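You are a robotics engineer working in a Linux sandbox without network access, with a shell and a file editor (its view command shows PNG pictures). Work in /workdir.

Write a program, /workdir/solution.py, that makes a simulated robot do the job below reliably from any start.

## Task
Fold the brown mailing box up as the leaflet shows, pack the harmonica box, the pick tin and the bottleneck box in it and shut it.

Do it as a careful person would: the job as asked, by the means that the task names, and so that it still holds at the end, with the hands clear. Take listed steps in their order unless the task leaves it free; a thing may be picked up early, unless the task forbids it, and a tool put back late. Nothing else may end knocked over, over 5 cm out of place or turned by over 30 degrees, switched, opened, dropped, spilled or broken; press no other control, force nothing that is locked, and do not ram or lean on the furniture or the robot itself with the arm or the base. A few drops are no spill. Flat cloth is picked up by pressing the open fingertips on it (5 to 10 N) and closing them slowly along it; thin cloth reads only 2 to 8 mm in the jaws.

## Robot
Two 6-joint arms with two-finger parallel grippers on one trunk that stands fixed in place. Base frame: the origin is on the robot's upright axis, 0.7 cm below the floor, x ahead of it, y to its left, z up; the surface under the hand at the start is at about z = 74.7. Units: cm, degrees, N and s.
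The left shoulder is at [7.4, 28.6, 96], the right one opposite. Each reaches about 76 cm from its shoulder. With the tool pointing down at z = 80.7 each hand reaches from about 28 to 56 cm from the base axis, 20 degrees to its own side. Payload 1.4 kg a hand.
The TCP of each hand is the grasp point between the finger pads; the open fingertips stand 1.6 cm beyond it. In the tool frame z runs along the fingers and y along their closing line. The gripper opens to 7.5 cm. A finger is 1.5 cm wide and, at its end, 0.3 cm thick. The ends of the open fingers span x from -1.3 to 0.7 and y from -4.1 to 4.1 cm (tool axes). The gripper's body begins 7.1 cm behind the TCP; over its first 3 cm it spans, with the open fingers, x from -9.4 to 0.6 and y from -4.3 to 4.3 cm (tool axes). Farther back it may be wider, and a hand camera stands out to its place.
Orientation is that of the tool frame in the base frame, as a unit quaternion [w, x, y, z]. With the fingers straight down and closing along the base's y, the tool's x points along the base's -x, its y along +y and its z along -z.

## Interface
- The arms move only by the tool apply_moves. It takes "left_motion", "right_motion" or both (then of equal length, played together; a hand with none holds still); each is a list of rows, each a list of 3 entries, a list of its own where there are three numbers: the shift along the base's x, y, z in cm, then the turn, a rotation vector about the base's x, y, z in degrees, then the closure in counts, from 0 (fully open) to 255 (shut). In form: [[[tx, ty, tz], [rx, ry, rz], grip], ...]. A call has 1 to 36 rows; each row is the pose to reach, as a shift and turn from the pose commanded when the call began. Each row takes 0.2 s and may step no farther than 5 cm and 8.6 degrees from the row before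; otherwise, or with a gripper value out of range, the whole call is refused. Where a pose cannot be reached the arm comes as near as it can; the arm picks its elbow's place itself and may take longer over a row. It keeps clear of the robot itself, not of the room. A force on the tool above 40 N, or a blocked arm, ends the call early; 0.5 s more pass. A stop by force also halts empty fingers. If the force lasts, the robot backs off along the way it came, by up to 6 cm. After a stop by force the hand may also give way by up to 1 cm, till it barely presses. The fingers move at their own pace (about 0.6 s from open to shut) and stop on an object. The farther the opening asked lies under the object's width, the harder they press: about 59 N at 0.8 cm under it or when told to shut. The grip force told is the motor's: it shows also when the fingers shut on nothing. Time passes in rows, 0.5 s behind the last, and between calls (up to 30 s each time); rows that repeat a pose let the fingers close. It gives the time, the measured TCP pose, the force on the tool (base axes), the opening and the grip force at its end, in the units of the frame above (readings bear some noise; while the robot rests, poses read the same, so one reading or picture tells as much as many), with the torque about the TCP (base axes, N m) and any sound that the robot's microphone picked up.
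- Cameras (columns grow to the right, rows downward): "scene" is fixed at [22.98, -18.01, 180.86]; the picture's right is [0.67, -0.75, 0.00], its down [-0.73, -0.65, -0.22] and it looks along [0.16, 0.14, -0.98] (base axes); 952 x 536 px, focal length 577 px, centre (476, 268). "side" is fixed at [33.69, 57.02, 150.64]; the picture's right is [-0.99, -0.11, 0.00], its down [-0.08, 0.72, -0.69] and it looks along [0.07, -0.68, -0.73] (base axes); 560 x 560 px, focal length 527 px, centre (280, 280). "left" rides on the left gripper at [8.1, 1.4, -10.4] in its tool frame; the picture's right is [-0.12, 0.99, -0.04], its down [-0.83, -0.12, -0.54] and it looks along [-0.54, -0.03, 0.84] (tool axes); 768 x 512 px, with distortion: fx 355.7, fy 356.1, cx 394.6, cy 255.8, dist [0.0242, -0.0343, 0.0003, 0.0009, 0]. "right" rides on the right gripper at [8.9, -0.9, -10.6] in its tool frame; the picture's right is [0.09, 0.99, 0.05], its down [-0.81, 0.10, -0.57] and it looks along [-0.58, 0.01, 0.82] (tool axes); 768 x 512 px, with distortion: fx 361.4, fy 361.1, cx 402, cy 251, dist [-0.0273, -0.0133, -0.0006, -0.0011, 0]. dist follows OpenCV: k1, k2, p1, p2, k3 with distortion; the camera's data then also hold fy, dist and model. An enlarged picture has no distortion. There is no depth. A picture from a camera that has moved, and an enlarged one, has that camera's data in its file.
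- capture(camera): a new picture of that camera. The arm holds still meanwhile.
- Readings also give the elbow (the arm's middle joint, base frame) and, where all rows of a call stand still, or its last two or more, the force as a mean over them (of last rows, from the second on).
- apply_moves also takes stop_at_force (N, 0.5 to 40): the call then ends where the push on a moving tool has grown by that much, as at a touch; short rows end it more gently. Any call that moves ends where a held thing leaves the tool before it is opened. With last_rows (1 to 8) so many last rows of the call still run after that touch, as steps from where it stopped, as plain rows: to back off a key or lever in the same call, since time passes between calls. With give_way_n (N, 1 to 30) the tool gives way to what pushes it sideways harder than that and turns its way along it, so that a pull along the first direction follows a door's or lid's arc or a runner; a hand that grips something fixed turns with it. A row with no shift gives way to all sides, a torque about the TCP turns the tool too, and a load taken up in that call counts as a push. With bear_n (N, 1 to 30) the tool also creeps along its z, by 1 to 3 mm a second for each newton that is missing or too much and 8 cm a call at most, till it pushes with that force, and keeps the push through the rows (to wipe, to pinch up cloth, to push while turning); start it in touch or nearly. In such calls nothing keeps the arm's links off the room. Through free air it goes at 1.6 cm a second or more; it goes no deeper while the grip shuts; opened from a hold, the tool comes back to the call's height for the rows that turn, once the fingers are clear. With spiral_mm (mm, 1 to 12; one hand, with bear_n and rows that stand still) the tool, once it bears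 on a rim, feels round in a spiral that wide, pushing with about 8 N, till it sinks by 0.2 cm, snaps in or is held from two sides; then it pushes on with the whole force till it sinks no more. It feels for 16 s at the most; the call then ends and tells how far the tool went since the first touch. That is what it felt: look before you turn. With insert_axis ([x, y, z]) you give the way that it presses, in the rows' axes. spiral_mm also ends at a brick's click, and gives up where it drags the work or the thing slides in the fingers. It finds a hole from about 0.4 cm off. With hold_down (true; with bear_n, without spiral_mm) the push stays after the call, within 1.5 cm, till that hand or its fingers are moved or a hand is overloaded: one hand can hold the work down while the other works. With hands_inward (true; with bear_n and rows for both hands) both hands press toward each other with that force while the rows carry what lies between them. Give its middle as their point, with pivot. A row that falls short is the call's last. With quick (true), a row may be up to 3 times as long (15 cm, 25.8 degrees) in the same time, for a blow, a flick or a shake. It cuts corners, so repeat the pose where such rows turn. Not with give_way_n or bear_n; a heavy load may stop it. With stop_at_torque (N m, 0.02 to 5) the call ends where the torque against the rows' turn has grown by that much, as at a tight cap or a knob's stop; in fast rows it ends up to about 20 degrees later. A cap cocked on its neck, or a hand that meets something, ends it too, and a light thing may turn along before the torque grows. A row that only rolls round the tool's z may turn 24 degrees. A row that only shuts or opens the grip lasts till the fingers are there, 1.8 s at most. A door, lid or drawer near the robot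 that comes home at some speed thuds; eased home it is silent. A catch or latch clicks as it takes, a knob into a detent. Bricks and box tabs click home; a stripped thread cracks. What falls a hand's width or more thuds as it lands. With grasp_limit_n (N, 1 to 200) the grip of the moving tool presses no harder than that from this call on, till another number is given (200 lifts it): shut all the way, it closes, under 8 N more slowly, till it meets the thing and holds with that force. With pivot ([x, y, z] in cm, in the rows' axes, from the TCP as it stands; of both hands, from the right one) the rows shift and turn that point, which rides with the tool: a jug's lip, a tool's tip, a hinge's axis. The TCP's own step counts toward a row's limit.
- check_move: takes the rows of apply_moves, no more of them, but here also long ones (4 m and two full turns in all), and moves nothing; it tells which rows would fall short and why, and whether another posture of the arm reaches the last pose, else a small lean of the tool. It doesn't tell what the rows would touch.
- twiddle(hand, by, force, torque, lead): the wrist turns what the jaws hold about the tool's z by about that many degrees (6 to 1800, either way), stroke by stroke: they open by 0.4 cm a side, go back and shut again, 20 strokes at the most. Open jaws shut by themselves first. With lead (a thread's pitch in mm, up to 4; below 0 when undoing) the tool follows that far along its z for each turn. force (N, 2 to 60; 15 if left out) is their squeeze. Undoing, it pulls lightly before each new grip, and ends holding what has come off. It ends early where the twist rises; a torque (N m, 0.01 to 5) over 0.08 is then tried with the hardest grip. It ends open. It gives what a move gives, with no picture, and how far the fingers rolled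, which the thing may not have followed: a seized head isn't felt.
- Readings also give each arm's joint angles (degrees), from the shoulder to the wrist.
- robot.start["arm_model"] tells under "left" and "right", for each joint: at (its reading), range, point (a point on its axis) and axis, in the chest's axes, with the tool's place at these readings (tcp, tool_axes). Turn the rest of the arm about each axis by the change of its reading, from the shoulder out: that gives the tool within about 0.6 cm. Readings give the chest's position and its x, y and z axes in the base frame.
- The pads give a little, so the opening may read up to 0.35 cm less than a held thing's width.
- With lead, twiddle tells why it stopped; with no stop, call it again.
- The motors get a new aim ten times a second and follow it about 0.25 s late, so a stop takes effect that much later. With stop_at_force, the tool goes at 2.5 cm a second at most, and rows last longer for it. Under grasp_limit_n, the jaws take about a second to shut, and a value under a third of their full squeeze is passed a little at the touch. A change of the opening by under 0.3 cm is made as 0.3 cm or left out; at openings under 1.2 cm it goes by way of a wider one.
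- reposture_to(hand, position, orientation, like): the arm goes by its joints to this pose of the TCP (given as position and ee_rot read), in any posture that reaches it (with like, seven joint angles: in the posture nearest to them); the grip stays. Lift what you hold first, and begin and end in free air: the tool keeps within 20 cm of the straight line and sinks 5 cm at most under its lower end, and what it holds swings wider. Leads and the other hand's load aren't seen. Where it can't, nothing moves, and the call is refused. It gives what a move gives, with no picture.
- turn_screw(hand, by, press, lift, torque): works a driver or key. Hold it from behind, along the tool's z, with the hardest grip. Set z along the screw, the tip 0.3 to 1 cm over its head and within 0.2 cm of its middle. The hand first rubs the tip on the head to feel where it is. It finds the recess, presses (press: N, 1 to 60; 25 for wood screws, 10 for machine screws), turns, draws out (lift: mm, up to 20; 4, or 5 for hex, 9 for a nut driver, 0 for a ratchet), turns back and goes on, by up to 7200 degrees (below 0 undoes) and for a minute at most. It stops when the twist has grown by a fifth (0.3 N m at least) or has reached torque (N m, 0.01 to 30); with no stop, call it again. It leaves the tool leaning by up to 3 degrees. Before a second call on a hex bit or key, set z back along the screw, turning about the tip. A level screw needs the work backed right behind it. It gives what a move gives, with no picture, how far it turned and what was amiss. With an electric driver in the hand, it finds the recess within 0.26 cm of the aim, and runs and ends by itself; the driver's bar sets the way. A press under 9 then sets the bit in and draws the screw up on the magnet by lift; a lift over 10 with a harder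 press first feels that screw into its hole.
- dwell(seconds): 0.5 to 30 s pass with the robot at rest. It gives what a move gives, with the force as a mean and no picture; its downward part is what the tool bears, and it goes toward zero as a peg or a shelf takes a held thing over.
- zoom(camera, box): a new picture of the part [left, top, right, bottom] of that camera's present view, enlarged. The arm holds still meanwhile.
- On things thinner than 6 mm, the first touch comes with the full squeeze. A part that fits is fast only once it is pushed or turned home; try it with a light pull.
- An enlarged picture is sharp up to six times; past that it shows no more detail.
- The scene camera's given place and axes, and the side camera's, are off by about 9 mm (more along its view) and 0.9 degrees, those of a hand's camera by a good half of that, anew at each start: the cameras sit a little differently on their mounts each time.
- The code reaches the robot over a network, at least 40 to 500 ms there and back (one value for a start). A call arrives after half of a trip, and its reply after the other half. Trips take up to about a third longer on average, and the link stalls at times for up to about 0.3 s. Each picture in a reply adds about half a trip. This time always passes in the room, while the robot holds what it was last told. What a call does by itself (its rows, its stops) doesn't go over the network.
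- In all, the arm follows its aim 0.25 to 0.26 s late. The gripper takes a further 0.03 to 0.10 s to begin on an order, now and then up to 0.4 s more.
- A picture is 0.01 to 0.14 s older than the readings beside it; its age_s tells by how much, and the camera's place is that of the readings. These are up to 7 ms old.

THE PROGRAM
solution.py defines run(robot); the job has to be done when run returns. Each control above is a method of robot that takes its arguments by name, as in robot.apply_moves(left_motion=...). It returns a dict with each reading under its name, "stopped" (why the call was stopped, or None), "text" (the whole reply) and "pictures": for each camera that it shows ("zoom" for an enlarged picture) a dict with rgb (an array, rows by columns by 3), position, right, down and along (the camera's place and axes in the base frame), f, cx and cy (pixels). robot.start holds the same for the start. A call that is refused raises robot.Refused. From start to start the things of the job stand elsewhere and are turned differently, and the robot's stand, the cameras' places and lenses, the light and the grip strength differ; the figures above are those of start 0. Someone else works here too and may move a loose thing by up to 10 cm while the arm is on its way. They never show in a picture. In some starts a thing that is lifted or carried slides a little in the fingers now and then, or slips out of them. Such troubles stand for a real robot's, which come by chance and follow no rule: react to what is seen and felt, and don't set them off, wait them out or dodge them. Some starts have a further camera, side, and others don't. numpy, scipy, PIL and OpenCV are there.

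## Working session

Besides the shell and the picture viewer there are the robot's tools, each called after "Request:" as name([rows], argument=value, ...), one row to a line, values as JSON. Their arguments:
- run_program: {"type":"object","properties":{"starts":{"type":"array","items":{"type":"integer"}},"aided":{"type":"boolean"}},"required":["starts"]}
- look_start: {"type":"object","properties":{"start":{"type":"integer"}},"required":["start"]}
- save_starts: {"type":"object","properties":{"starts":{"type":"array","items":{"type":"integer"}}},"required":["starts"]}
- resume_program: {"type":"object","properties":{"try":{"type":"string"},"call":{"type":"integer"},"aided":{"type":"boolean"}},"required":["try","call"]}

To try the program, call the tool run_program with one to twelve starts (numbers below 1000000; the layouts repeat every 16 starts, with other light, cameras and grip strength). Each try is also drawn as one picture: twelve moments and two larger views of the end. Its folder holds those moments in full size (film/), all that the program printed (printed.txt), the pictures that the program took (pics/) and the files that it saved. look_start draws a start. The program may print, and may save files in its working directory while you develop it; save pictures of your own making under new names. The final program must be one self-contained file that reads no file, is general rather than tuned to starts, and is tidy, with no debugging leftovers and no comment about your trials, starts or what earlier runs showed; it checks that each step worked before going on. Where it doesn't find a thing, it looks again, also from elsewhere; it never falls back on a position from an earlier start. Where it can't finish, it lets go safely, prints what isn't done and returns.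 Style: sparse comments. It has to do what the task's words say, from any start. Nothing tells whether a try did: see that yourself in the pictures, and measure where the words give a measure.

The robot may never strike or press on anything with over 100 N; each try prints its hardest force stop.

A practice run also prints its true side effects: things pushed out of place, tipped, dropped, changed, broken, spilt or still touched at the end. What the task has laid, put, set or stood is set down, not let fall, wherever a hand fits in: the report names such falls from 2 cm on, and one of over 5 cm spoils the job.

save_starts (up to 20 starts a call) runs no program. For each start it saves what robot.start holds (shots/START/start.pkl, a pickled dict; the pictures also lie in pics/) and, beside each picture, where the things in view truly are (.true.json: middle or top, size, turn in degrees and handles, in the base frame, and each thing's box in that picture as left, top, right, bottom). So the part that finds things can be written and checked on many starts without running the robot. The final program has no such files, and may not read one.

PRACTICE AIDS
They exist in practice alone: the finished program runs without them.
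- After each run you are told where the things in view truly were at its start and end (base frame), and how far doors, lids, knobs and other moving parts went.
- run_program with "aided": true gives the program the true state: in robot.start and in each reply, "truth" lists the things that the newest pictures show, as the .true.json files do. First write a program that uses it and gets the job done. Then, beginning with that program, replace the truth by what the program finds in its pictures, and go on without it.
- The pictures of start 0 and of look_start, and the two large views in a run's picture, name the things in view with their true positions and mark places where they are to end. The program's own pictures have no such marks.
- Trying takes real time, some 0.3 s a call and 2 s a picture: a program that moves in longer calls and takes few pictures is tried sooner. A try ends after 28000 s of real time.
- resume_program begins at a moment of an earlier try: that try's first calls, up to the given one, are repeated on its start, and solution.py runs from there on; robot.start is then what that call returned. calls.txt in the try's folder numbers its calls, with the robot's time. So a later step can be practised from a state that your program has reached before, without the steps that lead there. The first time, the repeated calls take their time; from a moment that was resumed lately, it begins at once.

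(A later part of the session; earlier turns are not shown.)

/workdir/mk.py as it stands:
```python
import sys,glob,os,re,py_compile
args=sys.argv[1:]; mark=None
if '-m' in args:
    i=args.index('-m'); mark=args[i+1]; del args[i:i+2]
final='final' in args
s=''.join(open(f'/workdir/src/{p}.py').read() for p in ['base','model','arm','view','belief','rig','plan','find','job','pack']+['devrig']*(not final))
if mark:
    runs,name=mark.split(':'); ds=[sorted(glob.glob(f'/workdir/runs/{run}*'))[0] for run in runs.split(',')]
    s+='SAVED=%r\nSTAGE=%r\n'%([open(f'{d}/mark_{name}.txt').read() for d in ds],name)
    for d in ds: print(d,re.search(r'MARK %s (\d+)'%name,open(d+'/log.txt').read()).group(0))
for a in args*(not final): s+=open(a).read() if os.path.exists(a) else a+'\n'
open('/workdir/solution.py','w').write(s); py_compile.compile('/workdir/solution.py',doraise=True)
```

```bash
cd /workdir && sed -n 1700,2241p solution.py | head -c 29500
```

```text
        work.leave(3)
        self.review(work.arm, 0.3)

    def tipping(self, name):
        tips = (0, 20, 38, 55)
        return self.wall_holds([PANELS[name].bent(-tip) for tip in tips], [{name: tip} for tip in tips])

    def lift_front(self):
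        work = self.take(self.begin(*self.tipping('front')))
        self.expect({'front': 25})
        self.rock(work, 'front', 0, 55)
        self.hold()
        self.rock(work, 'front', 55, 0)
        self.release(work)

    def roll_front(self):
        """The back of a finger lifts the front wall and folds the inner wall over the ears; the jaws press it home."""
        def lifting(front):
            slope = front + fold
            tilt, bite = min(slope / 2 - 55, 0), np.interp(slope, [50, 90], [2.0, 1.5])
            out, up = WALL * heading(front) + 5.53 * heading(slope) - bite * heading(max(slope, 104 + tilt))
            return Stage(spot(out + 0.2, up, tilt), 0, {'front': front})

        def rolling(slope):
            out, up = V(-0.3, WALL + 0.1) + np.interp(slope, [125, 180], [3.9, 1.3]) * heading(slope)
            opening = np.interp(slope, [95, 145], [0.6, 3.5])
            T = spot(out, up, np.interp(slope, [90, 150], [-10, 0])) @ shifted(y=opening / 2)
            return Stage(T, opening, dict(front=90, top=slope - 90))

        def reached():
            _, out, down = (work.now @ shifted(y=-work.arm.opening / 2))[:3, 3]
            return 90 + atand(-0.3 - out, -down - WALL - 0.1)
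        fold = self.box['top'] + self.box['inner']
        fold *= fold > 20
        rise = [lifting(a) for a in steps(self.box['front'], 90, 12)]
        start = rise[0]._replace(T=shifted(0, 1.4, -0.8 * (fold > 0)) @ rise[0].T)
        work = self.begin(Stroke(self.box.crease('front'), [start] + rise[1::2] + [rolling(a) for a in steps(100, 180, 25)] + [PRESSED],
                                 MIDDLE_GRIPS, lineage('inner'), 4, ['floor']))
        self.expect(ROLLED, *SPRUNG)
        work.go(start.T)
        work.move([(s.T, 0, work.push(*2 * heading(s.angles['front'] + fold + 90))) for s in rise], step=1.2)
        for newtons in range(5, 14):
            slope = reached()
            if slope < 138:
                work.go(*rolling(slope + 15)[:2], work.push(*newtons * heading(slope + 112)), step=1.2)
        for slope, newtons in ((155, 10), (168, 13), (180, 16)):
            work.go(*rolling(slope)[:2], work.push(*newtons * heading(168 + 0.6 * slope)), step=1.2)
        for pull in (4, 6, 8, 10):
            if work.now[1, 3] < -1.6:
                work.go(None, None, work.push(pull, -13), rest=2)
        work.go(spot(-0.7, WALL), None, work.push(-3, -12), step=0.4, rest=2)
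        self.lock_front(work)

    def press_front(self):
        """Takes hold again of a front wall that is rolled but has not clicked, and stands it up."""
        def astride(front):
            return Stage(on_flap(front, WALL - 1.2) @ shifted(y=-1.3), 3.6, {'front': front})
        rise = [astride(a) for a in steps(self.box['front'], 93, 12)]
        work = self.begin(Stroke(self.box.crease('front'), rise + [PRESSED], MIDDLE_GRIPS, FRONT_PANELS, 4, ['floor']))
        self.expect(ROLLED, *SPRUNG)
        work.move([stage[:2] for stage in rise], step=1)
        self.lock_front(work)

    def lock_front(self, work):
        for _ in range(5):
            if not self.seat_tabs(work) or self.clicks:
                break
        work.leave(2.5)
        if self.clicks:
            self.belief.lock(ROLLED)
            self.outcomes = UNCHANGED
        else:
            self.park(self.other(work.arm))
            self.overlook(work.arm, self.box.at(0, -9, 5), 0)
        self.review(work.arm, 0.5)

    def seat_tabs(self, work):
        """Wedges the inner wall down, squeezes the double wall, and bears on it with an easing grip till the tabs click.

        Tells whether the jaws are still astride the wall.
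        """
        for newtons in (7, 8, 10, 12, 14):
            outer = np.interp(work.height, [4.3, 5], [0.3, 1])
            if work.height > 1.8:
                work.go(spot(outer - 1.4, work.height - 0.1), 2.8, work.push(-1, -4))
                work.go(spot(outer / 2 - 1.4, max(work.height - 1.6, 1.5)), outer + 2.8,
                        work.push(0, -newtons if work.height > 3.8 else -7), step=0.8)
        work.go(spot(-0.33, max(work.height - 1.5, 1.4)), 0, work.push(0, -2), step=0.4, rest=6, grasp_limit_n=55)
        astride = work.arm.opening > 0.55 or work.height > 4
        if 0.55 < work.arm.opening < 1.15 and work.height < 3:
            if work.height < 1.2:
                work.move([(None, 1.6, NO_PUSH), (spot(-0.33, 2),)], rest=1)
                work.go(None, 0, rest=3)
            work.go(spot(-0.33, work.height), 0, work.push(0, -28), rest=3)
            for squeeze in (24, 20, 17, 14):
                if not self.clicks and work.height > 0.7:
                    work.go(rest=4, grasp_limit_n=squeeze)
            work.go(None, 0, NO_PUSH)
        work.move([(None, 2), (spot(-0.33, max(work.height, 2.5)),)])
        return astride

    def lid_hand(self, box):
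        return self.right if cosd(box['yaw']) < 0 else self.left

    def lid_holds(self):
        strokes = self.tipping('back')
        for stroke in strokes:
            stroke.costs = stroke.costs + (stroke.poses[:, -1] @ V(0, 0, -15, 1))[:, 1] / 30
            stroke.only = self.other(self.lid_hand(self.box))
        return strokes

    def take_for_lid(self):
        return self.holder or self.take(self.begin(*self.lid_holds()))

    def change_hold(self, stroke):
        """Takes the box anew, where it suits a stroke on the lid that the present hold can't bring it to."""
        def rate(box):
            arm = self.lid_hand(box)
            scores = self.scores(arm, stroke, was.but({key: box[key] for key in PLACE}))
            for shuns, most in ((box.T @ stroke.poses[scores.argmax()], 1), (None, 1.3 * FAIR)):
                for hold in holds:
                    hold.only, hold.shuns = self.other(arm), shuns
                score = scores.max() > 0 and min(scores.max(), self.choose(holds, box).score, most)
                if score > FAIR:
                    break
            return score
        was = self.box
        if was['tip'] > 5:
            self.lay_lid(0)
        self.release(self.holder)
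        holds = self.lid_holds()
        self.take(self.begin(*holds, rate=rate))
        if was['tip'] > 5:
            self.lay_lid(TIPPED)

    def lift_back(self):
        holder = self.take_for_lid()
        self.expect({'back': 20})
        self.rock(holder, 'back', 0, 55)
        self.hold()
        self.rock(holder, 'back', 55, 0)
        self.review(holder.arm)

    def push_lid(self, pushes, helper=None):
        """Sets a finger behind the lid, ready to push it through these stages."""
        out, up = WALL * (heading(self.box['back']) - heading(pushes[0].angles['back']))
        first = Stage(spot(out + 1.5, up - 0.8) @ pushes[0].T, pushes[0].opening)
        return self.begin(Stroke(self.box.crease('back'), [first] + pushes[1:], MIDDLE_GRIPS, lineage('flap'), 3, helper))

    def raise_back(self):
        self.take_for_lid()
        start, length = self.box['back'] + self.box['lid'], LID + PANELS['flap'].reach
        work = self.push_lid([closing(a, length) for a in steps(start, 98, 18)])
        self.expect({'back': 38, 'lid': 0})
        work.move([(work.stroke.stages[0].T,)] + [(closing(a, length).T,) for a in steps(start, 98, 5)], step=2)
        self.hold()
        work.move([(closing(a, length).T,) for a in steps(98, 28, 5)], step=2)
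        work.leave(0)
        self.review(work.arm)

    def lay_lid(self, tip):
        """Tips the held box back so that the lid lies on the table, or with `tip` 0 sets it upright again."""
        holder, was = self.take_for_lid(), self.box['tip']
        self.park(self.other(holder.arm))
        self.expect({'tip': tip, 'back': tip, 'lid': 0} if tip else {'back': 30, 'lid': 0})
        if not tip:
            self.belief.expect('tip', 0, 0.01)
        self.rock(holder, 'back', was, tip)
        self.review(holder.arm)
        if self.box['tip'] < tip - 9:
            raise Mishap('the box has slid in the jaws')

    def shut(self):
        """One hand lowers the lid, whose wings go in by themselves. The other holds the box, then tucks in the flap."""
        back, lid, flap = self.box['back'], self.box['lid'], min(self.box['flap'], 60)
        if lid < 25:
            rise, hold = [closing(a) for a in np.linspace(back + lid, 115, 21)], (WALL_GRIP, 2.6)
        else:
            rise, hold = [righting(a, lid) for a in np.linspace(back, 93, 6)], (WALL_STOP, 0)
        low, angle = closing(157), np.clip(back + lid, 160, 166)
        above = tucking(angle - 4, flap)
        holds = [Stage(*hold, stage.angles) for stage in rise[::5]] + [Stage(WALL_STOP, 0, closing(148).angles)]
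        holds += [above._replace(T=shifted(z=-2) @ above.T), tucking(169, 99), Stage(ON_LID, 4.4, SHUT)]
        ways = grips((-3, -1.5, 0, 1.5, 3), range(-40, 41, 10), lambda x, t: abs(x) / 20 + abs(t) / 100)
        work = self.push_lid(rise[::5] + [closing(148), low, low, low],
                             Stroke(self.box.crease('front'), holds, ways, FRONT_PANELS + ['flap', 'lid']))
        helper = work.helper
        self.expect(SHUT, *AJAR)
        helper.move([hold, (None, 0, HOLD / 3 * (lid < 25))], step=1.5, rest=3, grasp_limit_n=30)
        work.move([stage[:2] for stage in work.stroke.stages[:1] + rise], step=2)
        if lid < 25:
            helper.move([(None, 0, NO_PUSH), (shifted(y=-0.7) @ WALL_GRIP, 2.4), (WALL_STOP @ shifted(y=-1.2),)])
        work.move([closing(a)[:2] for a in steps(max(115, 93 + lid), 150, 4)])
        helper.move([(WALL_STOP @ shifted(0, -helper.arm.opening / 2, -2.5),), (spot(6, 6.5, -30), 0)], step=1.5)
        work.move([closing(a)[:2] for a in steps(150, 157, 4)])
        self.home_in(work.arm, work.at(low.T))
        helper.move([(spot(4, 13, -30),), holds[-3][:2]])
        self.home_in(helper.arm, helper.at(holds[-3].T))
        self.tuck(helper, angle, flap)
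        work.move([(closing(a).T,) for a in steps(157, 105, 8)])
        work.leave(None)
        self.park(work.arm)
        self.overlook(helper.arm, self.box.at(0, -9, 8), 0)
        self.review(helper.arm, 1.5)

    def tuck(self, work, angle, flap):
        """Bends the flap in and brings the lid down with it. Only if the flap passes the front wall is the lid pressed home."""
        work.go(tucking(angle + 2, flap).T, step=0.7)
        for newtons in (5.3, 6.5, 8):
            work.move([(tucking(angle, flap + u * (102 - flap)).T, None, work.push(-newtons * u, -1))
                       for u in steps(0.2, 1, 0.16)], step=0.7)
            work.move([(tucking(170, 100, tilt).T, None, work.push(-newtons, -4, (0, -2, 1))) for tilt in (-30, -18)], step=0.7, rest=2)
            if work.height < 7:
                work.go(ON_LID, None, work.push(0, -8, -2.2 * EY), turn=5, rest=4)
                self.hold()
                break
            angle, flap = 165, 85
        work.move([(None, None, NO_PUSH), (spot(4, 12, -30),)], step=1.5)


# ---------------------------------------------------------------- packing

SLOTS = {'harmonica box': (0, 4.2, 180), 'pick tin': (-3.9, -2.4, 30), 'bottleneck box': (3.1, -2.7, 30)}
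GENTLE = 9
PLAYS = ((3.2, 0), (1.8, 0.3))
FLIP, HERE, ABOVE = turned(EX, 180), np.eye(4), shifted(z=-7.5)


def item_grips(item, along=0.2, aside=12):
    """Ways to take a thing by its width, up to a share `along` it from its middle and leaning `aside`."""
    if item.round:
        ways = list(itertools.product([0], range(0, 360, 15), (0, 15, 30, 40, 46, 51), {12 - aside, 0, aside - 12}))
    else:
        ways = list(itertools.product(V(-along, 0, along) * item.size[0], (0, 180), range(-20, 51, 10), steps(-aside, aside, 12)))
    return (np.array([lying(x, 0, cosd(tilt) - 1.4 - abs(tilt) / 150 - abs(side) / 200, yaw)
                      @ shifted(-sind(tilt)) @ lean(side) @ turned(-EY, tilt)
                      for x, yaw, tilt, side in ways]),
            np.array([abs(x) / 12 + abs(tilt) / 200 + abs(side) / 70 for x, _, tilt, side in ways]))


def hooks(way, best, cost):
    """Ways to slant shut fingers over a thing's rim, their straight edge leading the `way`, their tips away from the `best` one."""
    ways = list(itertools.product(range(0, 360, 10), (45, 51, 57), (-100, 100)))
    poses = np.array([turned(EZ, yaw) @ turned(-EY, tilt) @ turned(EZ, roll) @ shifted(z=1.7) for yaw, tilt, roll in ways])
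    return poses, cost + V(*ways)[:, 1] / 150 + poses[:, :3, 2] @ best / 4 - poses[:, :3, 0] @ way / 3


def slot(item, arrangement):
    """The poses on the box's floor that a thing may have when the three are turned and mirrored so."""
    (x, y, step), (turn, mirror) = SLOTS[item.name], arrangement
    return [turned(EZ, turn) @ lying(mirror * x, y, 2 * HALF_CARD, yaw) for yaw in range(0, 360, step)]


class Packer(Folder):
    arrangements = list(itertools.product((0, 90, 180, 270), (1, -1)))

    def in_box(self, item):
        return inv(self.box.T) @ item.T

    def unpacked(self):
        return [item for item in self.items if item.name not in self.contents]

    def slots(self, item):
        """The places for a thing in the arrangement begun with, or if they are taken, the roomiest of all in the box."""
        def clearance(T):
            P = moved(T, np.concatenate([item.corners * share for share in (1, 0.6, 0.2)]))
            return min([7.8 - np.abs(P[:, :2]).max()] + [prism.beside(moved(box, P)).min() for prism in taken])
        box, taken = self.box.T, [other.prism for other in self.items if other.name in self.contents]
        free = [T for each in self.arrangements for T in slot(item, each) if clearance(T) > 0.2]
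        anywhere = [lying(x, y, 2 * HALF_CARD, yaw) for x, y, yaw in block(range(-5, 6), range(-5, 6), range(0, 360, 45)) if not free]
        return free or [T for T in sorted(anywhere, key=clearance)[-24:] if clearance(T) > 0]

    def plans(self, item, box, least=FAIR):
        """The ways to take a thing while the box lies so, each with a stroke that sets it down in that same grip."""
        def stroke(T, opening, back_off, which):
            stages = [Stage(ABOVE, opening), Stage(HERE, opening)]
            return Stroke(T @ FLIP, stages, (ways[which], costs[which]), [item.name, 'board', 'floor'], back_off)
        (ways, costs), width = item_grips(item), item.size[1]
        for arm, (play, extra) in itertools.product(self.arms, PLAYS):
            take = stroke(inv(box.T) @ item.T, min(width + play, FULL_OPENING), 3, ...)
            take_scores = self.scores(arm, take, box)
            good = take_scores >= least
            for T in self.slots(item) if good.any() else []:
                put = stroke(T, width + 1.2, 0, good)
                scores = np.minimum(self.scores(arm, put, box), take_scores[good])
                i = np.argmax(scores - put.costs - (scores < least))
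                if scores[i] >= least:
                    yield Option(scores[i], put.costs[i] + extra, take, arm, put.grips[i], None), put

    def place_for_packing(self):
        """Where the box should lie so that most of the things can be put in, or None if no place will do."""
        places, best, most = self.places(), None, 0
        for rank, box in enumerate(places[:30:3] + places[30::20][:60]):
            count = sum(any(self.plans(item, box)) for item in self.unpacked())
            if count > most:
                best, most = box, count
            if best and most + rank / 20 >= len(self.unpacked()):
                break
        return best

    def approach(self, item, option):
        """Brings the hand over a thing and looks whether it still lies there."""
        work, was = Work(self, option.stroke, option.arm, option.grip), item.T
        work.arrive()
        self.park(self.other(work.arm))
        if not self.spot(item, item.place, [work.arm.name, 'scene']):
            self.find(item)
            work.arrive()
        turn = 0 if item.round else wrap(between(was, item.T)[2], 180)
        if norm((item.T - was)[:3, 3]) > 2 or abs(turn) > 12:
            raise Mishap('the %s has moved' % item.name)
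        item.lay(pose(item.place, rot(EZ, turn) @ was[:3, :3]))
        work.stroke.base = self.in_box(item) @ FLIP
        close = shifted(z=-3.5) @ work.stroke.stages[1].T
        work.go(close)
        self.home_in(work.arm, work.at(close))
        return work

    def pack(self, item, option, put):
        work = self.approach(item, option)
        work.go(HERE, step=1)
        work.go(None, 0, grasp_limit_n=GENTLE, rest=5)
        try:
            work.go(ABOVE, step=1.5)
            self.deliver(item, Work(self, put, work.arm, work.grip))
        except Mishap:
            self.deliver(item, work)
            raise
        self.arrangements = [each for each in self.arrangements if norm((slot(item, each)[0] - put.base)[:3, 3]) < 0.7]
        self.review(work.arm, 0.3)
        self.find(item, work.arm)
        if np.abs(moved(self.in_box(item), item.corners)[:, :2]).max() < 7.9:
            self.contents[item.name] = self.in_box(item)

    def deliver(self, item, work):
        """Sets a thing down at the end of a stroke, if the hand still has it."""
        arm, load, item.prism = work.arm, moved(inv(work.grip) @ FLIP, item.corners), None
        if arm.opening > 1.5:
            self.travel(arm, work.at(ABOVE), 0, (load, np.zeros(len(load))))
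            with contextlib.suppress(Mishap):
                self.review(arm, 0.2)
        if arm.opening > 1.5:
            work.go(ABOVE)
            self.home_in(arm, work.at(ABOVE))
            work.move([(shifted(z=-1),), (HERE, None, work.push(0, -3))], step=1, rest=2)
            self.go(arm, None, arm.opening + 1.3, NO_PUSH, rest=2)
            self.go(arm, work.at(ABOVE), step=1.5)
            item.lay(work.base @ FLIP)

    def drawings(self, item, arm, hooked):
        """Strokes that draw a thing toward the arm, or away from the box's wall: in the jaws, or hooked by the fingertips."""
        def stroke(start, shift, ways, opening=0, turn=0):
            stages = [Stage(pose(start) @ T, min(opening, FULL_OPENING)) for T in (shifted(z=-6), HERE, lying(*shift, turn))]
            return Stroke(self.in_box(item) @ FLIP, stages, ways, [item.name, 'board'] + NAMES * inside, 3, only=arm)
        (length, width, height), inside = item.size, bool(PANELS['floor'].beside(self.in_box(item)[:3, 3]) < 0)
        best = unit(((self.box.at(0, 0, 0) if inside else V(6, 30 * arm.side, 0)) - item.place) * [1, 1, 0]) @ (item.T @ FLIP)[:3, :3]
        poses, costs = item_grips(item, 0.36, 24)
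        if inside:
            yield stroke(0 * EZ, 2.5 * best, (poses, costs + 1.5 * poses[:, :3, 2] @ best), width + 1.2)
        elif not hooked:
            lengthwise = np.clip(wrap(atand(best[1], best[0]), 180), -40, 40) * (not item.round)
            for (play, extra), turn in itertools.product(PLAYS, {0, lengthwise / 2, lengthwise}):
                yield stroke(0 * EZ, 4.5 * best, (poses, costs + extra - abs(turn) / 100), width + play, turn)
        for swerve in (0, 55, -55) * hooked:
            way = rot(EZ, swerve) @ best
            if item.round:
                yield stroke(-way * (width / 2 + 1.3) - height * EZ, 6 * rot(EZ, 0.7 * swerve) @ best, hooks(way, best, abs(swerve) / 80))
            elif abs(way[1]) > 0.5:
                yield stroke(V(length / 4, -width / 2, 0) * np.sign(way) - 1.5 * way - height * EZ, 7 * way,
                             hooks(way, best, abs(swerve) / 80))

    def draw(self, items):
        """Shifts one of these things, none of which can be packed from where it lies."""
        options = []
        for hooked in (False, True):
            options += [(self.choose(self.drawings(item, arm, hooked), self.box), item) for item in items for arm in self.arms]
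            option, item = max(options, key=lambda pair: (min(pair[0].score, FAIR), -pair[0].cost))
            if option.score > FAIR / 2:
                break
        if option.arm is None:
            raise Trouble('no hand reaches the %s' % item.name)
        work = self.approach(item, option)
        _, start, end = work.stroke.stages
        work.go(start.T, step=0.8)
        work.go(None, 0, grasp_limit_n=GENTLE, rest=5)
        work.go(end.T, step=0.7, rest=2)
        work.move([(None, start.opening), (shifted(z=-8) @ end.T,)], step=1.5)
        item.lay(work.base @ end.T @ inv(start.T) @ FLIP)
        self.find(item, work.arm)

    def pack_next(self):
        for item in self.items:
            if item.name in self.contents:
                item.lay(self.box.T @ self.contents[item.name])
            elif not item.prism:
                self.find(item)
        for item in self.unpacked():
            plans = list(self.plans(item, self.box, FAIR / 2))
            if plans:
                return self.pack(item, *max(plans, key=lambda plan: plan[0].score - plan[0].cost))
        place = self.place_for_packing()
        if place and place.way:
            self.carry(place.way)
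        else:
            self.draw(self.unpacked())


# ---------------------------------------------------------------- the job

class Job(Packer):
    def until(self, done, act, tries=3):
        for _ in range(tries):
            if done():
                break
            try:
                act()
            except Mishap:
                self.recover()
        return done()

    def bend(self, name, wanted, least, act, tries=3):
        """Works on a crease till it stays at the wanted angle, or at the least that will do."""
        if not self.until(lambda: self.box[name] >= wanted, act, tries) and self.box[name] < least:
            raise Trouble('the %s stays at %d degrees' % (name, self.box[name]))

    def let_go(self, arm):
        """Sets down the box if the hand holds it, and takes the hand off whatever it may touch."""
        work, arm.holding = arm.holding, None
        if work:
            self.park(self.other(arm))
            with contextlib.suppress(Mishap):
                if not arm.empty:
                    self.rock(work, 'back', self.box['tip'], 0)
            self.belief.loosen(['back'], abs(self.box['tip']) / 3)
            self.belief.expect('tip', 0, 0.01)
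        self.go(arm, None, None, NO_PUSH)
        if work or arm.opening > arm.wanted_opening + 0.12:
            self.go(arm, None, min(arm.opening + 2.5, FULL_OPENING), rest=2)
        if arm.tip[2] < self.box['z'] + 10:
            self.go(arm, arm.aim @ shifted(z=-6), step=1.5)

    def clear_hands(self):
        for arm in sorted(self.arms, key=lambda arm: bool(arm.holding)):
            self.let_go(arm)
        for arm in self.arms:
            self.park(arm)

    def recover(self):
        self.clear_hands()
        self.belief.loosen(PLACE, 2)
        self.belief.loosen(NAMES[1:], 3)
        outcomes = [(odds or -5, angles) for odds, angles in self.outcomes]
        for again, cameras in enumerate(self.vantages([self.box.at(0, 0, 8)])):
            if again and self.look(cameras, outcomes, 30 if again > 1 else 14):
                self.outcomes = UNCHANGED
                return
        raise Trouble('the box is not to be seen')

    def raise_flap(self, name, lean_to, bend_to, wanted, least):
        def act():
            if PANELS[name].parent == 'lid' and self.box['tip'] < 35:
                self.lay_lid(TIPPED)
            elif self.box[name] < next(enough):
                self.break_crease(name)
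            elif self.box[name] < RAISED:
                self.stand_up(name, lean_to)
            else:
                self.overbend(name, bend_to)
        enough = itertools.cycle((13, 13, BROKEN))
        self.bend(name, RAISED, RAISED, act, 14)
        self.bend(name, wanted, least, act, 6)

    def handier_first(self, kind):
        return sorted((kind + '+', kind + '-'), key=lambda name: abs((self.box.T @ self.box.crease(name))[0, 3] - 41))

    def fold_sides(self):
        for name in self.handier_first('side'):
            self.raise_flap(name, 125, 152, 74, 68)

    def fold_ears(self):
        for side in '+-':
            self.bend('front ear' + side, 70, 65, lambda: self.fold_ear('front ear' + side, 132))
        for side in '+-':
            self.bend('back ear' + side, 84, 76, lambda: self.fold_ear('back ear' + side, 152))

    def fold_front(self):
        def act():
            if self.box['top'] + self.box['inner'] > 85:
                self.press_front()
            else:
                self.roll_front()
        self.bend('front', 15, 10, self.lift_front)
        if not self.until(lambda: self.clicks, act, 5):
            raise Trouble('the tabs have not clicked')

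    def fold_back(self):
        self.lid_spread = True
        self.bend('back', 12, 9, self.lift_back)
        self.bend('back', 30, 20, self.raise_back)

    def fold_wings(self):
        self.raise_flap('flap', 108, 108, 48, 42)
        for name in self.handier_first('wing'):
            self.raise_flap(name, 125, 160, 84, 72)
        self.lid_spread = False
        self.until(lambda: not self.holder, self.set_down)

    def set_down(self):
        self.lay_lid(0)
        place = self.place_for_packing()
        if place and place.way:
            self.carry(place.way)
        self.release(self.holder)

    def pack_all(self):
        for arm in self.arms:
            self.park(arm)
        for item in self.items:
            self.find(item)
        if not any(self.plans(self.items[0], self.box)):
            self.arrangements = [each for each in self.arrangements if abs(cosd(self.box['yaw'] + each[0])) > 0.7]
        if not self.until(lambda: not self.unpacked(), self.pack_next, 24):
            raise Trouble('the %s is not in the box' % self.unpacked()[0].name)
        self.items = []

    def shut_lid(self):
        if not self.until(lambda: self.box['back'] + self.box['lid'] > 177 and self.box['flap'] > 65, self.shut, 5):
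            raise Trouble('the lid stays open')


def run(robot):
    job = Job(robot)
    todo = [('find the blank', job.survey), ('fold up the sides', job.fold_sides), ('fold in the ears', job.fold_ears),
            ('roll the front wall', job.fold_front), ('fold up the back wall', job.fold_back),
            ('fold the wings and the flap', job.fold_wings), ('pack the three things', job.pack_all), ('shut the lid', job.shut_lid)]
    try:
        while todo:
            todo[0][1]()
            todo.pop(0)
    except (Trouble, robot.Refused, ValueError, IndexError, np.linalg.LinAlgError, cv2.error) as trouble:
        print('Not done: %s (%s).' % (', '.join(name for name, _ in todo), trouble))
    job.clear_hands()
```

```bash
cd /workdir && sed -n 480,875p solution.py
```

```text
# ---------------------------------------------------------------- pictures

class View:
    """A picture with its camera. `shift` (turn in degrees about `pivot`, then cm) corrects the camera's place."""

    def __init__(self, pic):
        self.rgb = np.asarray(pic['rgb'])
        self.h, self.w = self.rgb.shape[:2]
        u, _, vt = np.linalg.svd(np.column_stack([pic['right'], pic['down'], pic['along']]))
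        self.R0, self.p0 = u @ vt, V(*pic['position'])
        self.f = V(pic['f'], pic.get('fy') or pic['f'])
        self.c = V(pic['cx'], pic['cy']) - 0.5
        self.dist = np.zeros(5) if pic.get('dist') is None else V(*pic['dist'])
        self.pivot = self.p0
        self.free = np.ones((self.h, self.w), np.uint8)
        self.place(np.zeros(6))
        log = np.log(cv2.GaussianBlur(self.rgb.astype(np.float32), (0, 0), 0.7) + 12)
        self.tones = log @ np.float32([[1 / 3, 1.4, 0.5], [1 / 3, -1.4, 0.5], [1 / 3, 0, -1.0]])

    def place(self, shift):
        self.shift = shift
        turn = from_rotvec(shift[:3])
        self.R, self.p = turn @ self.R0, self.pivot + turn @ (self.p0 - self.pivot) + shift[3:]

    def project(self, P):
        d = (np.asarray(P, float) - self.p) @ self.R
        z = np.maximum(d[..., 2], 0.05)
        x, y = d[..., 0] / z, d[..., 1] / z
        k1, k2, p1, p2, k3 = self.dist
        r = np.minimum(x * x + y * y, 1.1 * ((self.c / self.f) ** 2).sum())
        s = 1 + r * (k1 + r * (k2 + r * k3))
        xc, yc = np.clip(x, -2, 2), np.clip(y, -2, 2)
        return self.c + self.f * np.stack([x * s + 2 * p1 * xc * yc + p2 * (r + 2 * xc * xc),
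                                           y * s + 2 * p2 * xc * yc + p1 * (r + 2 * yc * yc)], -1)

    def rays(self, uv):
        xy = cv2.undistortPoints(((np.reshape(uv, (-1, 1, 2)) - self.c) / self.f), np.eye(3), self.dist)[:, 0]
        d = np.column_stack([xy, np.ones(len(xy))]) @ self.R.T
        return d / np.linalg.norm(d, axis=1)[:, None]

    def on_level(self, uv, z):
        d = self.rays(uv)
        return self.p + d * ((z - self.p[2]) / d[:, 2:])

    def sample(self, image, uv):
        uv = uv.astype(np.float32)
        return cv2.remap(image, uv[..., 0], uv[..., 1], cv2.INTER_LINEAR, borderMode=cv2.BORDER_REPLICATE)

    def hide(self, points, margin=0.0):
        depth = (points - self.p) @ self.R[:, 2]
        if depth.max() > 1.5:
            hull = cv2.convexHull(np.clip(self.project(points[depth > 1]), -5000, 5000).astype(np.int32))
            cv2.fillConvexPoly(self.free, hull, 0)
            cv2.polylines(self.free, [hull], True, 0, int(min(2 * margin * self.f[0] / depth.max() + 3, 400)))

    def shows(self, uv):
        u, v = np.rint(np.clip(uv[..., 0], 0, self.w - 1)).astype(int), np.rint(np.clip(uv[..., 1], 0, self.h - 1)).astype(int)
        return (u > 2) & (u < self.w - 3) & (v > 2) & (v < self.h - 3) & (self.free[v, u] > 0)


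class EdgeLines:
    """For each border sample of the box in a view: the picture's edges near it, and how it moves with the unknowns."""

    def __init__(self, view, box, basis, width):
        k, P, along, out, face = box.edges(view.p)
        uv = view.project(P)
        D = np.stack([view.project(P + 0.01 * e) - uv for e in np.eye(3)], -1) / 0.01
        t = np.einsum('nij,nj->ni', D, along)
        scale = view.f[0] / np.maximum((P - view.p) @ view.R[:, 2], 1)
        keep = view.shows(uv) & (np.linalg.norm(t, axis=1) > 0.2 * scale) & ((P - view.p) @ view.R[:, 2] > 2)
        k, P, out, face, uv, D, t, scale = (a[keep] for a in (k, P, out, face, uv, D, t, scale))
        self.k, self.uv = k, uv
        self.weight = np.minimum(np.linalg.norm(t, axis=1) / scale, 1) * np.where(EDGE_CREASE[k] > 0, 0.4, 1.0)
        t = t / np.linalg.norm(t, axis=1)[:, None]
        n = t[:, ::-1] * [1, -1]
        n = n * np.where(np.einsum('ni,nij,nj->n', n, D, out) < 0, -1, 1)[:, None]
        self.n = n
        g = np.einsum('ni,nij->nj', n, D)
        self.J = np.hstack([np.einsum('nj,njk->nk', g, box.jacobian(k, P)),
                            -np.radians(np.cross(P - view.pivot - view.shift[3:], g)), -g]) @ basis
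        self.sigma = np.hypot(0.6, scale * np.where(EDGE_CREASE[k] > 0, 0.09, 0.04))
        apart = (uv - uv[:, None]) / scale[:, None, None]
        together = (abs(dot(apart, n[:, None])) < 0.2) & (abs(dot(apart, t[:, None])) < 0.3) & (abs(t @ t.T) > 0.95)
        self.weight /= np.maximum(together @ self.weight, 1)
        self.spread = np.linalg.norm(self.J, axis=1) * width
        self.at, self.strength = np.zeros((len(k), 6)), np.zeros((len(k), 6))
        if not len(k):
            return
        reach = int(np.clip(np.max(2.5 * self.spread + 3 * self.sigma), 8, 90))
        steps = np.arange(-reach - 3, reach + 4)
        grid = uv[:, None] + steps[None, :, None] * n[:, None]
        side = (np.clip(0.12 * scale, 1, 2.5)[:, None] * t)[:, None]
        profile = sum(view.sample(view.tones, grid + j * side) for j in range(-2, 3)) / 5
        step = (profile[:, 4:] + profile[:, 3:-1] - profile[:, 1:-3] - profile[:, :-4]) / 2
        size = np.linalg.norm(step, axis=2)
        # A cut is darker than the face beside it, unless it looks up; then either of its borders may show.
        cut, upward = (EDGE_CREASE[k] == 0)[:, None] * -2 * HALF_CARD * dot(g, face)[:, None], out[:, 2:] > 0.6
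        size[(cut > 1) & ~upward & (step[:, :, 0] > 0)] *= 0.15
        a, b, c = size[:, :-2], size[:, 1:-1], size[:, 2:]
        peak = (b >= a) & (b > c) & view.shows(grid[:, 3:-3])
        floor = 0.03 + 2 * np.percentile(size, 35, axis=1)[:, None]
        strength = np.where(peak, b ** 3 / (b ** 3 + floor ** 3), 0)
        at = steps[3:-3] + np.clip(0.5 * (a - c) / np.minimum(a - 2 * b + c, -1e-6), -0.5, 0.5)
        at, strength = np.hstack([at, at - cut]), np.hstack([strength, 0.7 * strength * (upward & (cut > 1))])
        rank = strength * np.exp(-0.5 * (at / (2 * self.spread + 4 * self.sigma)[:, None]) ** 2)
        best = np.argsort(-rank, 1)[:, :6]
        self.at, self.strength = np.take_along_axis(at, best, 1), np.take_along_axis(strength, best, 1)


CLUTTER, SEEN = 0.12, 0.45


def settle(lines, x, x0, blurs):
    """Robust least squares on edge candidates, from blurred to sharp; unknowns are in units of their doubt."""
    J, at, strength, sigma, weight = lines.J, lines.at, lines.strength, lines.sigma, lines.weight
    for blur in blurs:
        s = np.hypot(sigma, blur)
        r = at - (J @ x)[:, None]
        like = strength * np.exp(-0.5 * (r / s[:, None]) ** 2)
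        share = like / (like.sum(1) + CLUTTER)[:, None] * (0.35 * weight / s ** 2)[:, None]
        H = (J * share.sum(1)[:, None]).T @ J + np.eye(len(x))
        x = x + np.linalg.solve(H, J.T @ (share * r).sum(1) - (x - x0))
    like = (strength * np.exp(-0.5 * ((at - (J @ x)[:, None]) / s[:, None]) ** 2)).max(1)
    return x, H, like, 0.35 * weight @ np.log((1 + like / CLUTTER) / 3) - 0.5 * (x - x0) @ (x - x0)


class Fit:
    """Fits the box and the camera's shift to a view's edges; they are `mean` + `basis` @ x, with x of spread 1."""

    def __init__(self, view, mean, basis):
        rng = np.random.default_rng(0)
        self.x = np.zeros(basis.shape[1])
        for width, starts in ((1.0, 70), (1.0, 15), (0.5, 6), (0.2, 3), (0.05, 1), (0.0, 1)):
            self.put(view, mean + basis @ self.x)
            lines = EdgeLines(view, self.box, basis, width)
            blurs = [lines.spread * b for b in (0.7, 0.5, 0.35, 0.35, 0.25, 0.18, 0.12, 0.08, 0.05, 0.05)]
            runs = [settle(lines, rng.normal(size=len(self.x)) * width * (j > 1), -self.x,
                           blurs[(0, 5, 2)[min(j, 2)]:]) for j in range(starts)]
            step, self.H, like, self.score = max(runs, key=lambda r: r[3])
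            self.x = self.x + step
        self.put(view, mean + basis @ self.x)
        cut = lines.weight * (EDGE_CREASE[lines.k] == 0)
        self.support = float(cut @ like / (cut.sum() + 1e-6))
        self.good = self.support > (0.3 if self.score > 0 else SEEN) and cut @ like > 15

    def put(self, view, values):
        self.box = Box(zip(KEYS, values))
        view.place(values[len(KEYS):])


class Belief:
    """A Kalman estimate of the box, of both arms' errors and of where the cameras truly sit."""

    def __init__(self):
        mount, stand = np.r_[[0.4] * 3, [0.4] * 3], np.r_[[1.0] * 3, [0.9] * 3]
        parts = {'box': (0, np.full(len(KEYS), 0.1)), 'left arm': (ARM_ERROR, ARM_DOUBT), 'right arm': (ARM_ERROR, ARM_DOUBT),
                 'left': (0, mount), 'right': (0, mount), 'scene': (0, stand), 'side': (0, stand)}
        ends = np.cumsum([len(doubt) for _, doubt in parts.values()])
        self.part = {name: slice(end - len(parts[name][1]), end) for name, end in zip(parts, ends)}
        self.x = np.concatenate([mean + 0 * doubt for mean, doubt in parts.values()])
        self.C = np.diag(np.concatenate([doubt for _, doubt in parts.values()]) ** 2)
        self.locked = set()

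    @property
    def box(self):
        return Box(zip(KEYS, self.x))

    def expect(self, key, value, doubt):
        i = KEYS.index(key)
        self.C[i, :] = self.C[:, i] = 0
        self.x[i], self.C[i, i] = value, doubt ** 2

    def lock(self, angles):
        self.locked.update(angles)
        for name, angle in angles.items():
            self.expect(name, angle, 0.3)

    def loosen(self, keys, doubt):
        for i in map(KEYS.index, set(keys) - self.locked):
            self.C[i, i] += doubt ** 2

    def distrust(self, arm):
        part = self.part[arm.name + ' arm']
        self.C[part, part] += np.diag(ARM_DOUBT ** 2)

    def measure(self, A, values, noise):
        gain = self.C @ A.T @ np.linalg.inv(A @ self.C @ A.T + noise ** 2 * np.eye(len(A)))
        self.x += gain @ (values - A @ self.x)
        self.C -= gain @ A @ self.C

    def prior(self, view):
        """Mean and basis of the box and the view's shift, and how the whole estimate follows them."""
        M = np.vstack([np.eye(len(self.x))[self.part['box']], view.terms])
        cov = M @ self.C @ M.T
        cov[-6:, -6:] += view.scatter
        basis = np.linalg.cholesky(cov + 1e-8 * np.eye(len(cov)))
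        return M @ self.x, basis, np.linalg.solve(basis, M @ self.C).T

    def absorb(self, view):
        mean, basis, follow = self.prior(view)
        fit = Fit(view, mean, basis)
        if fit.good:
            self.x += follow @ fit.x
            self.C -= follow @ (np.eye(len(mean)) - np.linalg.inv(fit.H)) @ follow.T
        view.place((mean + basis @ fit.x * fit.good)[len(KEYS):])
        return fit

    def weigh(self, views, guesses, least=SEEN):
        """Takes in views under the guess that explains them best. A guess is its odds and {key: (value, doubt)}.

        Tells the largest share of the box's edges that one of the views bears out; up to `least` nothing is taken in.
        """
        outcomes = []
        for odds, guess in guesses:
            belief = copy.deepcopy(self)
            for key, (value, doubt) in guess.items():
                belief.expect(key, value, doubt)
            fits = [belief.absorb(view) for view in views]
            outcomes.append((odds + sum(fit.score for fit in fits), belief, fits))
        _, best, fits = max(outcomes, key=lambda outcome: outcome[0])
        support = max(fit.support * fit.good for fit in fits)
        if support > least:
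            self.x[:], self.C = best.x, best.C
        return support


# ---------------------------------------------------------------- the robot

def find_fingertip(view, tip, R, y):
    """The picture point of the fingertip's corner that is expected at `y` along the closing line, or None."""
    centre = view.project(tip + R @ V(0.55, y, 0))
    up = unit(centre - view.project(tip + R @ V(0.6, y + 0.05 * np.sign(y), -1)))
    right, k, step = V(-up[1], up[0]), view.f[0] / np.linalg.norm(tip - view.p), 0.02
    a, b = np.arange(-1.8, 1.8, step), np.arange(1.8, -3, -step)
    red = view.sample(view.rgb, centre + k * (a[None, :, None] * right + b[:, None, None] * up)).max(2)
    dark = cv2.threshold(red, 0, 1, cv2.THRESH_BINARY_INV + cv2.THRESH_OTSU)[1]
    dark = cv2.morphologyEx(dark, cv2.MORPH_OPEN, np.ones((11, 7), np.uint8))
    count, labels, stats, _ = cv2.connectedComponentsWithStats(dark)
    if count < 2:
        return None
    i = 1 + np.argmax(stats[1:, cv2.CC_STAT_AREA])
    finger, top = labels == i, stats[i, cv2.CC_STAT_TOP]
    if not 3 < top < len(b) - 55 or finger[top + 10].sum() * step > 0.75 or finger[top + 50].sum() * step > 1.6:
        return None
    return centre + k * ((a[0] + np.flatnonzero(finger[top + 4]).mean() * step) * right + (b[top] + step / 2) * up)


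class Rig:
    clicks = 0

    def __init__(self, robot):
        self.robot = robot
        self.left, self.right = self.arms = [Arm(name, robot.start) for name in ('left', 'right')]
        self.fixed = {name: View(pic) for name, pic in robot.start['pictures'].items() if name in ('scene', 'side')}
        self.belief = Belief()
        for arm in self.arms:
            arm.error = self.belief.x[self.belief.part[arm.name + ' arm']]

    @property
    def box(self):
        return self.belief.box

    @property
    def holder(self):
        return self.left.holding or self.right.holding

    def other(self, arm):
        return self.right if arm is self.left else self.left

    def call(self, control, **arguments):
        reply = getattr(self.robot, control)(**arguments)
        self.clicks += len(re.findall('heard:.*click', reply['text']))
        if 'left_position' in reply:
            for arm in self.arms:
                arm.read(reply)
        return reply

    def move(self, arm, path, step=3.0, turn=7.0, rest=0, resumes=4, **options):
        """Takes a hand through waypoints (pose, opening, push); what is left out or None stays."""
        now, rows = (arm.aim, arm.wanted_opening, arm.push), []
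        for waypoint in path:
            goal = [old if new is None else new for new, old in itertools.zip_longest(waypoint, now)]
            shift = between(now[0], goal[0])
            asked = between(*(Posture(arm.side, T).pushing(push) for T, _, push in (now, goal)))
            count = int(max(norm(shift[3:]) / step, norm(shift[:3]) / turn, norm(asked[3:]) / 4.4, norm(asked[:3]) / 8,
                            norm((goal[2] - now[2])[:3]) / (4 if now[2].any() else 2), 0.1) + 0.99)
            rows += [(nudged(now[0], shift * u), goal[1], now[2] + (goal[2] - now[2]) * u) for u in np.arange(1, count + 1) / count]
            now = goal
        rows += rows[-1:] * rest
        return all(self.play(arm, rows[i:i + 36], options, resumes) for i in range(0, len(rows), 36))

    def play(self, arm, rows, options, resumes):
        wanted = [arm.as_read(T, push) for T, _, push in rows]
        poses = [Posture(arm.side, T).pushing(row[2]) for T, row in zip(wanted, rows)]
        motion = [[((T - arm.sent) @ V(*-TIP, 1))[:3].tolist(), rotvec((T @ inv(arm.sent))[:3, :3]).tolist(),
                   int(np.clip(round(255 * (1 - row[1] / FULL_OPENING)), 0, 255))] for T, row in zip(poses, rows)]
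        reply = self.call('apply_moves', **{arm.name + '_motion': motion}, **options)
        short = re.search(r'row (\d+):.*?short by ([\d.]+) cm and ([\d.]+)', reply['text'])
        before, last = arm.sent, int(short.group(1)) - 1 if short else -1
        arm.wanted, (_, arm.wanted_opening, arm.push), arm.sent = wanted[last], rows[last], poses[last]
        if reply['stopped']:
            other = self.other(arm)
            held, push = other.aim, other.push
            for each in self.arms:
                each.wanted, each.sent, each.push, each.astray = each.reading, each.reading, NO_PUSH, True
            if not (resumes and re.search(r'left the tool|\(%s hand\)' % other.name, reply['text'])):
                return False
            row = re.search(r'stopped in row (\d+)', reply['text'])
            return ((not push.any() or self.go(other, held, None, push))
                    and self.move(arm, rows[int(row.group(1)) - 1 if row else -1:], resumes=resumes - 1, **options))
        if short:
            back = between(poses[last], ([before] + poses)[last])
            back *= min(1, (float(short.group(2)) + float(short.group(3)) / 5) / (norm(back[3:]) + norm(back[:3]) / 5 + 0.01))
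            arm.wanted, arm.sent, arm.astray = nudged(arm.wanted, back), nudged(arm.sent, back), True
        return norm(rows[last][0] - rows[-1][0]) < 0.5

    def go(self, arm, T=None, opening=None, push=None, **options):
        return self.move(arm, [(T, opening, push)], **options)

    def hold(self, seconds=8):
        self.call('dwell', seconds=seconds)

    def regain(self, arm):
        """After a stop the commanded pose is only roughly known; in free air this sets it anew."""
        if arm.astray:
            p, R = split(arm.sent @ pose(-TIP))
            try:
                self.call('reposture_to', hand=arm.name, position=p.tolist(),
                          orientation=np.roll(Rotation.from_matrix(R).as_quat(), 1).tolist())
                arm.astray = False
            except self.robot.Refused:
                pass

    def home_in(self, arm, T, within=0.15, tries=2):
        """Makes up for the joints' friction till the hand is where it should be."""
        for _ in range(tries):
            miss = T[:3, 3] - arm.tip
            if norm(miss) > within:
                self.go(arm, pose(miss * min(1, 1.5 / norm(miss))) @ arm.aim)

    def view(self, camera, centre=None, size=None):
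        """A new picture, enlarged to `size` cm around `centre` if that is given, placed by the present estimate."""
        arm = {'left': self.left, 'right': self.right}.get(camera)
        if centre is None:
            view = View(self.call('capture', camera=camera)['pictures'][camera])
        else:
            whole = self.view(camera) if arm else self.fixed[camera]
            if not arm:
                whole.place(self.belief.x[self.belief.part[camera]].copy())
            half = min(whole.f[0] * size / 2 / np.linalg.norm(centre - whole.p), whole.h / 2 - 1)
            middle = np.clip(whole.project(centre), half, V(whole.w, whole.h) - half)
            part = [int(v) for v in (*(middle - half), *(middle + half))]
            view = View(self.call('zoom', camera=camera, box=part)['pictures']['zoom'])
        return self.placed(view, camera)

    def placed(self, view, camera):
        arm = {'left': self.left, 'right': self.right}.get(camera)
        part = self.belief.part
        view.terms = np.zeros((6, len(self.belief.x)))
        if arm:
            posture = Posture(arm.side, arm.reading)
            J = posture.joint_effects() * JOINT_SCATTER
            view.pivot, view.scatter = posture.tip, J @ J.T + np.diag(np.repeat([0.1, 0.04], 3) ** 2)
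            view.terms[:, part[camera + ' arm']] = posture.error_terms(arm.push)
            view.terms[:, part[camera]] = np.kron(np.eye(2), posture.R)
        else:
            view.terms[:, part[camera]] = np.eye(6)
            view.scatter = np.diag(np.repeat([0.015, 0.03], 3) ** 2)
        view.place(view.terms @ self.belief.x)
        for each in self.arms:
            T = each.pose
            for piece in hand_pieces(each.opening, each.camera)[:6 if each is arm else None]:
                view.hide(moved(T, piece), 0.25 if each is arm else 0.6)
            for a, b, radius in Posture(each.side, T).links() if each is not arm else []:
                view.hide(np.linspace(a, b, 6), radius + 0.5)
        return view

    def sight_fingers(self, arm):
        """Learns from the fingertips in a hand's picture how its camera sits on the hand."""
        view = self.view(arm.name, arm.tip, 10)
        view.place(np.zeros(6))
        ys = [0.0] if arm.opening < 0.3 else [s * (arm.opening / 2 + 0.12) for s in (1, -1)]
        tip, R = split(arm.reading)
        found = [find_fingertip(view, tip, R, y) for y in ys]
        if any(uv is None for uv in found):
            return False
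        corners = moved(arm.reading, np.array([(0.55, y, 0) for y in ys]))
        expected = view.project(corners)
        A = np.zeros((expected.size, len(self.belief.x)))
        for j, nudge in enumerate(np.kron(np.eye(2), R).T):
            view.place(0.05 * nudge)
            A[:, self.belief.part[arm.name].start + j] = (view.project(corners) - expected).ravel() / 0.05
        self.belief.measure(A, (np.array(found) - expected).ravel(), 0.003 * view.f[0])
        return True
```

```bash
cd /workdir && cat pics.py; python3 mk.py "UNTIL='fold_sides'" && echo built; python3 - <<'E'
import cv2,numpy as np
d='/workdir/runs/101_start3279/pics/'
ims=[cv2.resize(cv2.imread(d+n+'.png'),(600,400) if 'left' in n else (400,400)) for n in ['046_zoom','047_zoom','048_left','055_zoom','056_zoom','057_left']]
cv2.imwrite('/workdir/tmp/v.png',np.vstack([np.hstack(ims[:3]),np.hstack(ims[3:])]))
E
```

```text
"""contact sheet of a run's own scene zooms: RUN from to [cols] [size]"""
import sys,glob,json
import numpy as np
from PIL import Image,ImageDraw
d=sorted(glob.glob(f'/workdir/runs/{sys.argv[1]}*'))[0]; a,b=int(sys.argv[2]),int(sys.argv[3])
c=int(sys.argv[4]) if len(sys.argv)>4 else 6; s=int(sys.argv[5]) if len(sys.argv)>5 else 1560//c
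fs=[f for f in sorted(glob.glob(d+'/pics/*_zoom.png')) if a<=int(f.split('/')[-1][:3])<=b]
def pos(f):
    j=json.load(open(f[:-3]+'json')); return j.get('position')
fs=[f for f in fs if pos(f)[2]>140]
p0=json.load(open(sorted(glob.glob(d+'/pics/*_scene.json'))[0]))['position']
fs=[f for f in fs if np.allclose(pos(f),p0,atol=1)]
o=Image.new('RGB',(c*s,((len(fs)+c-1)//c)*s))
for k,f in enumerate(fs):
    im=Image.open(f).convert('RGB').resize((s,s)); ImageDraw.Draw(im).text((4,4),f.split('/')[-1][:3],fill='blue'); o.paste(im,((k%c)*s,(k//c)*s))
o.save('/workdir/tmp/v.png'); print(len(fs))
built
```

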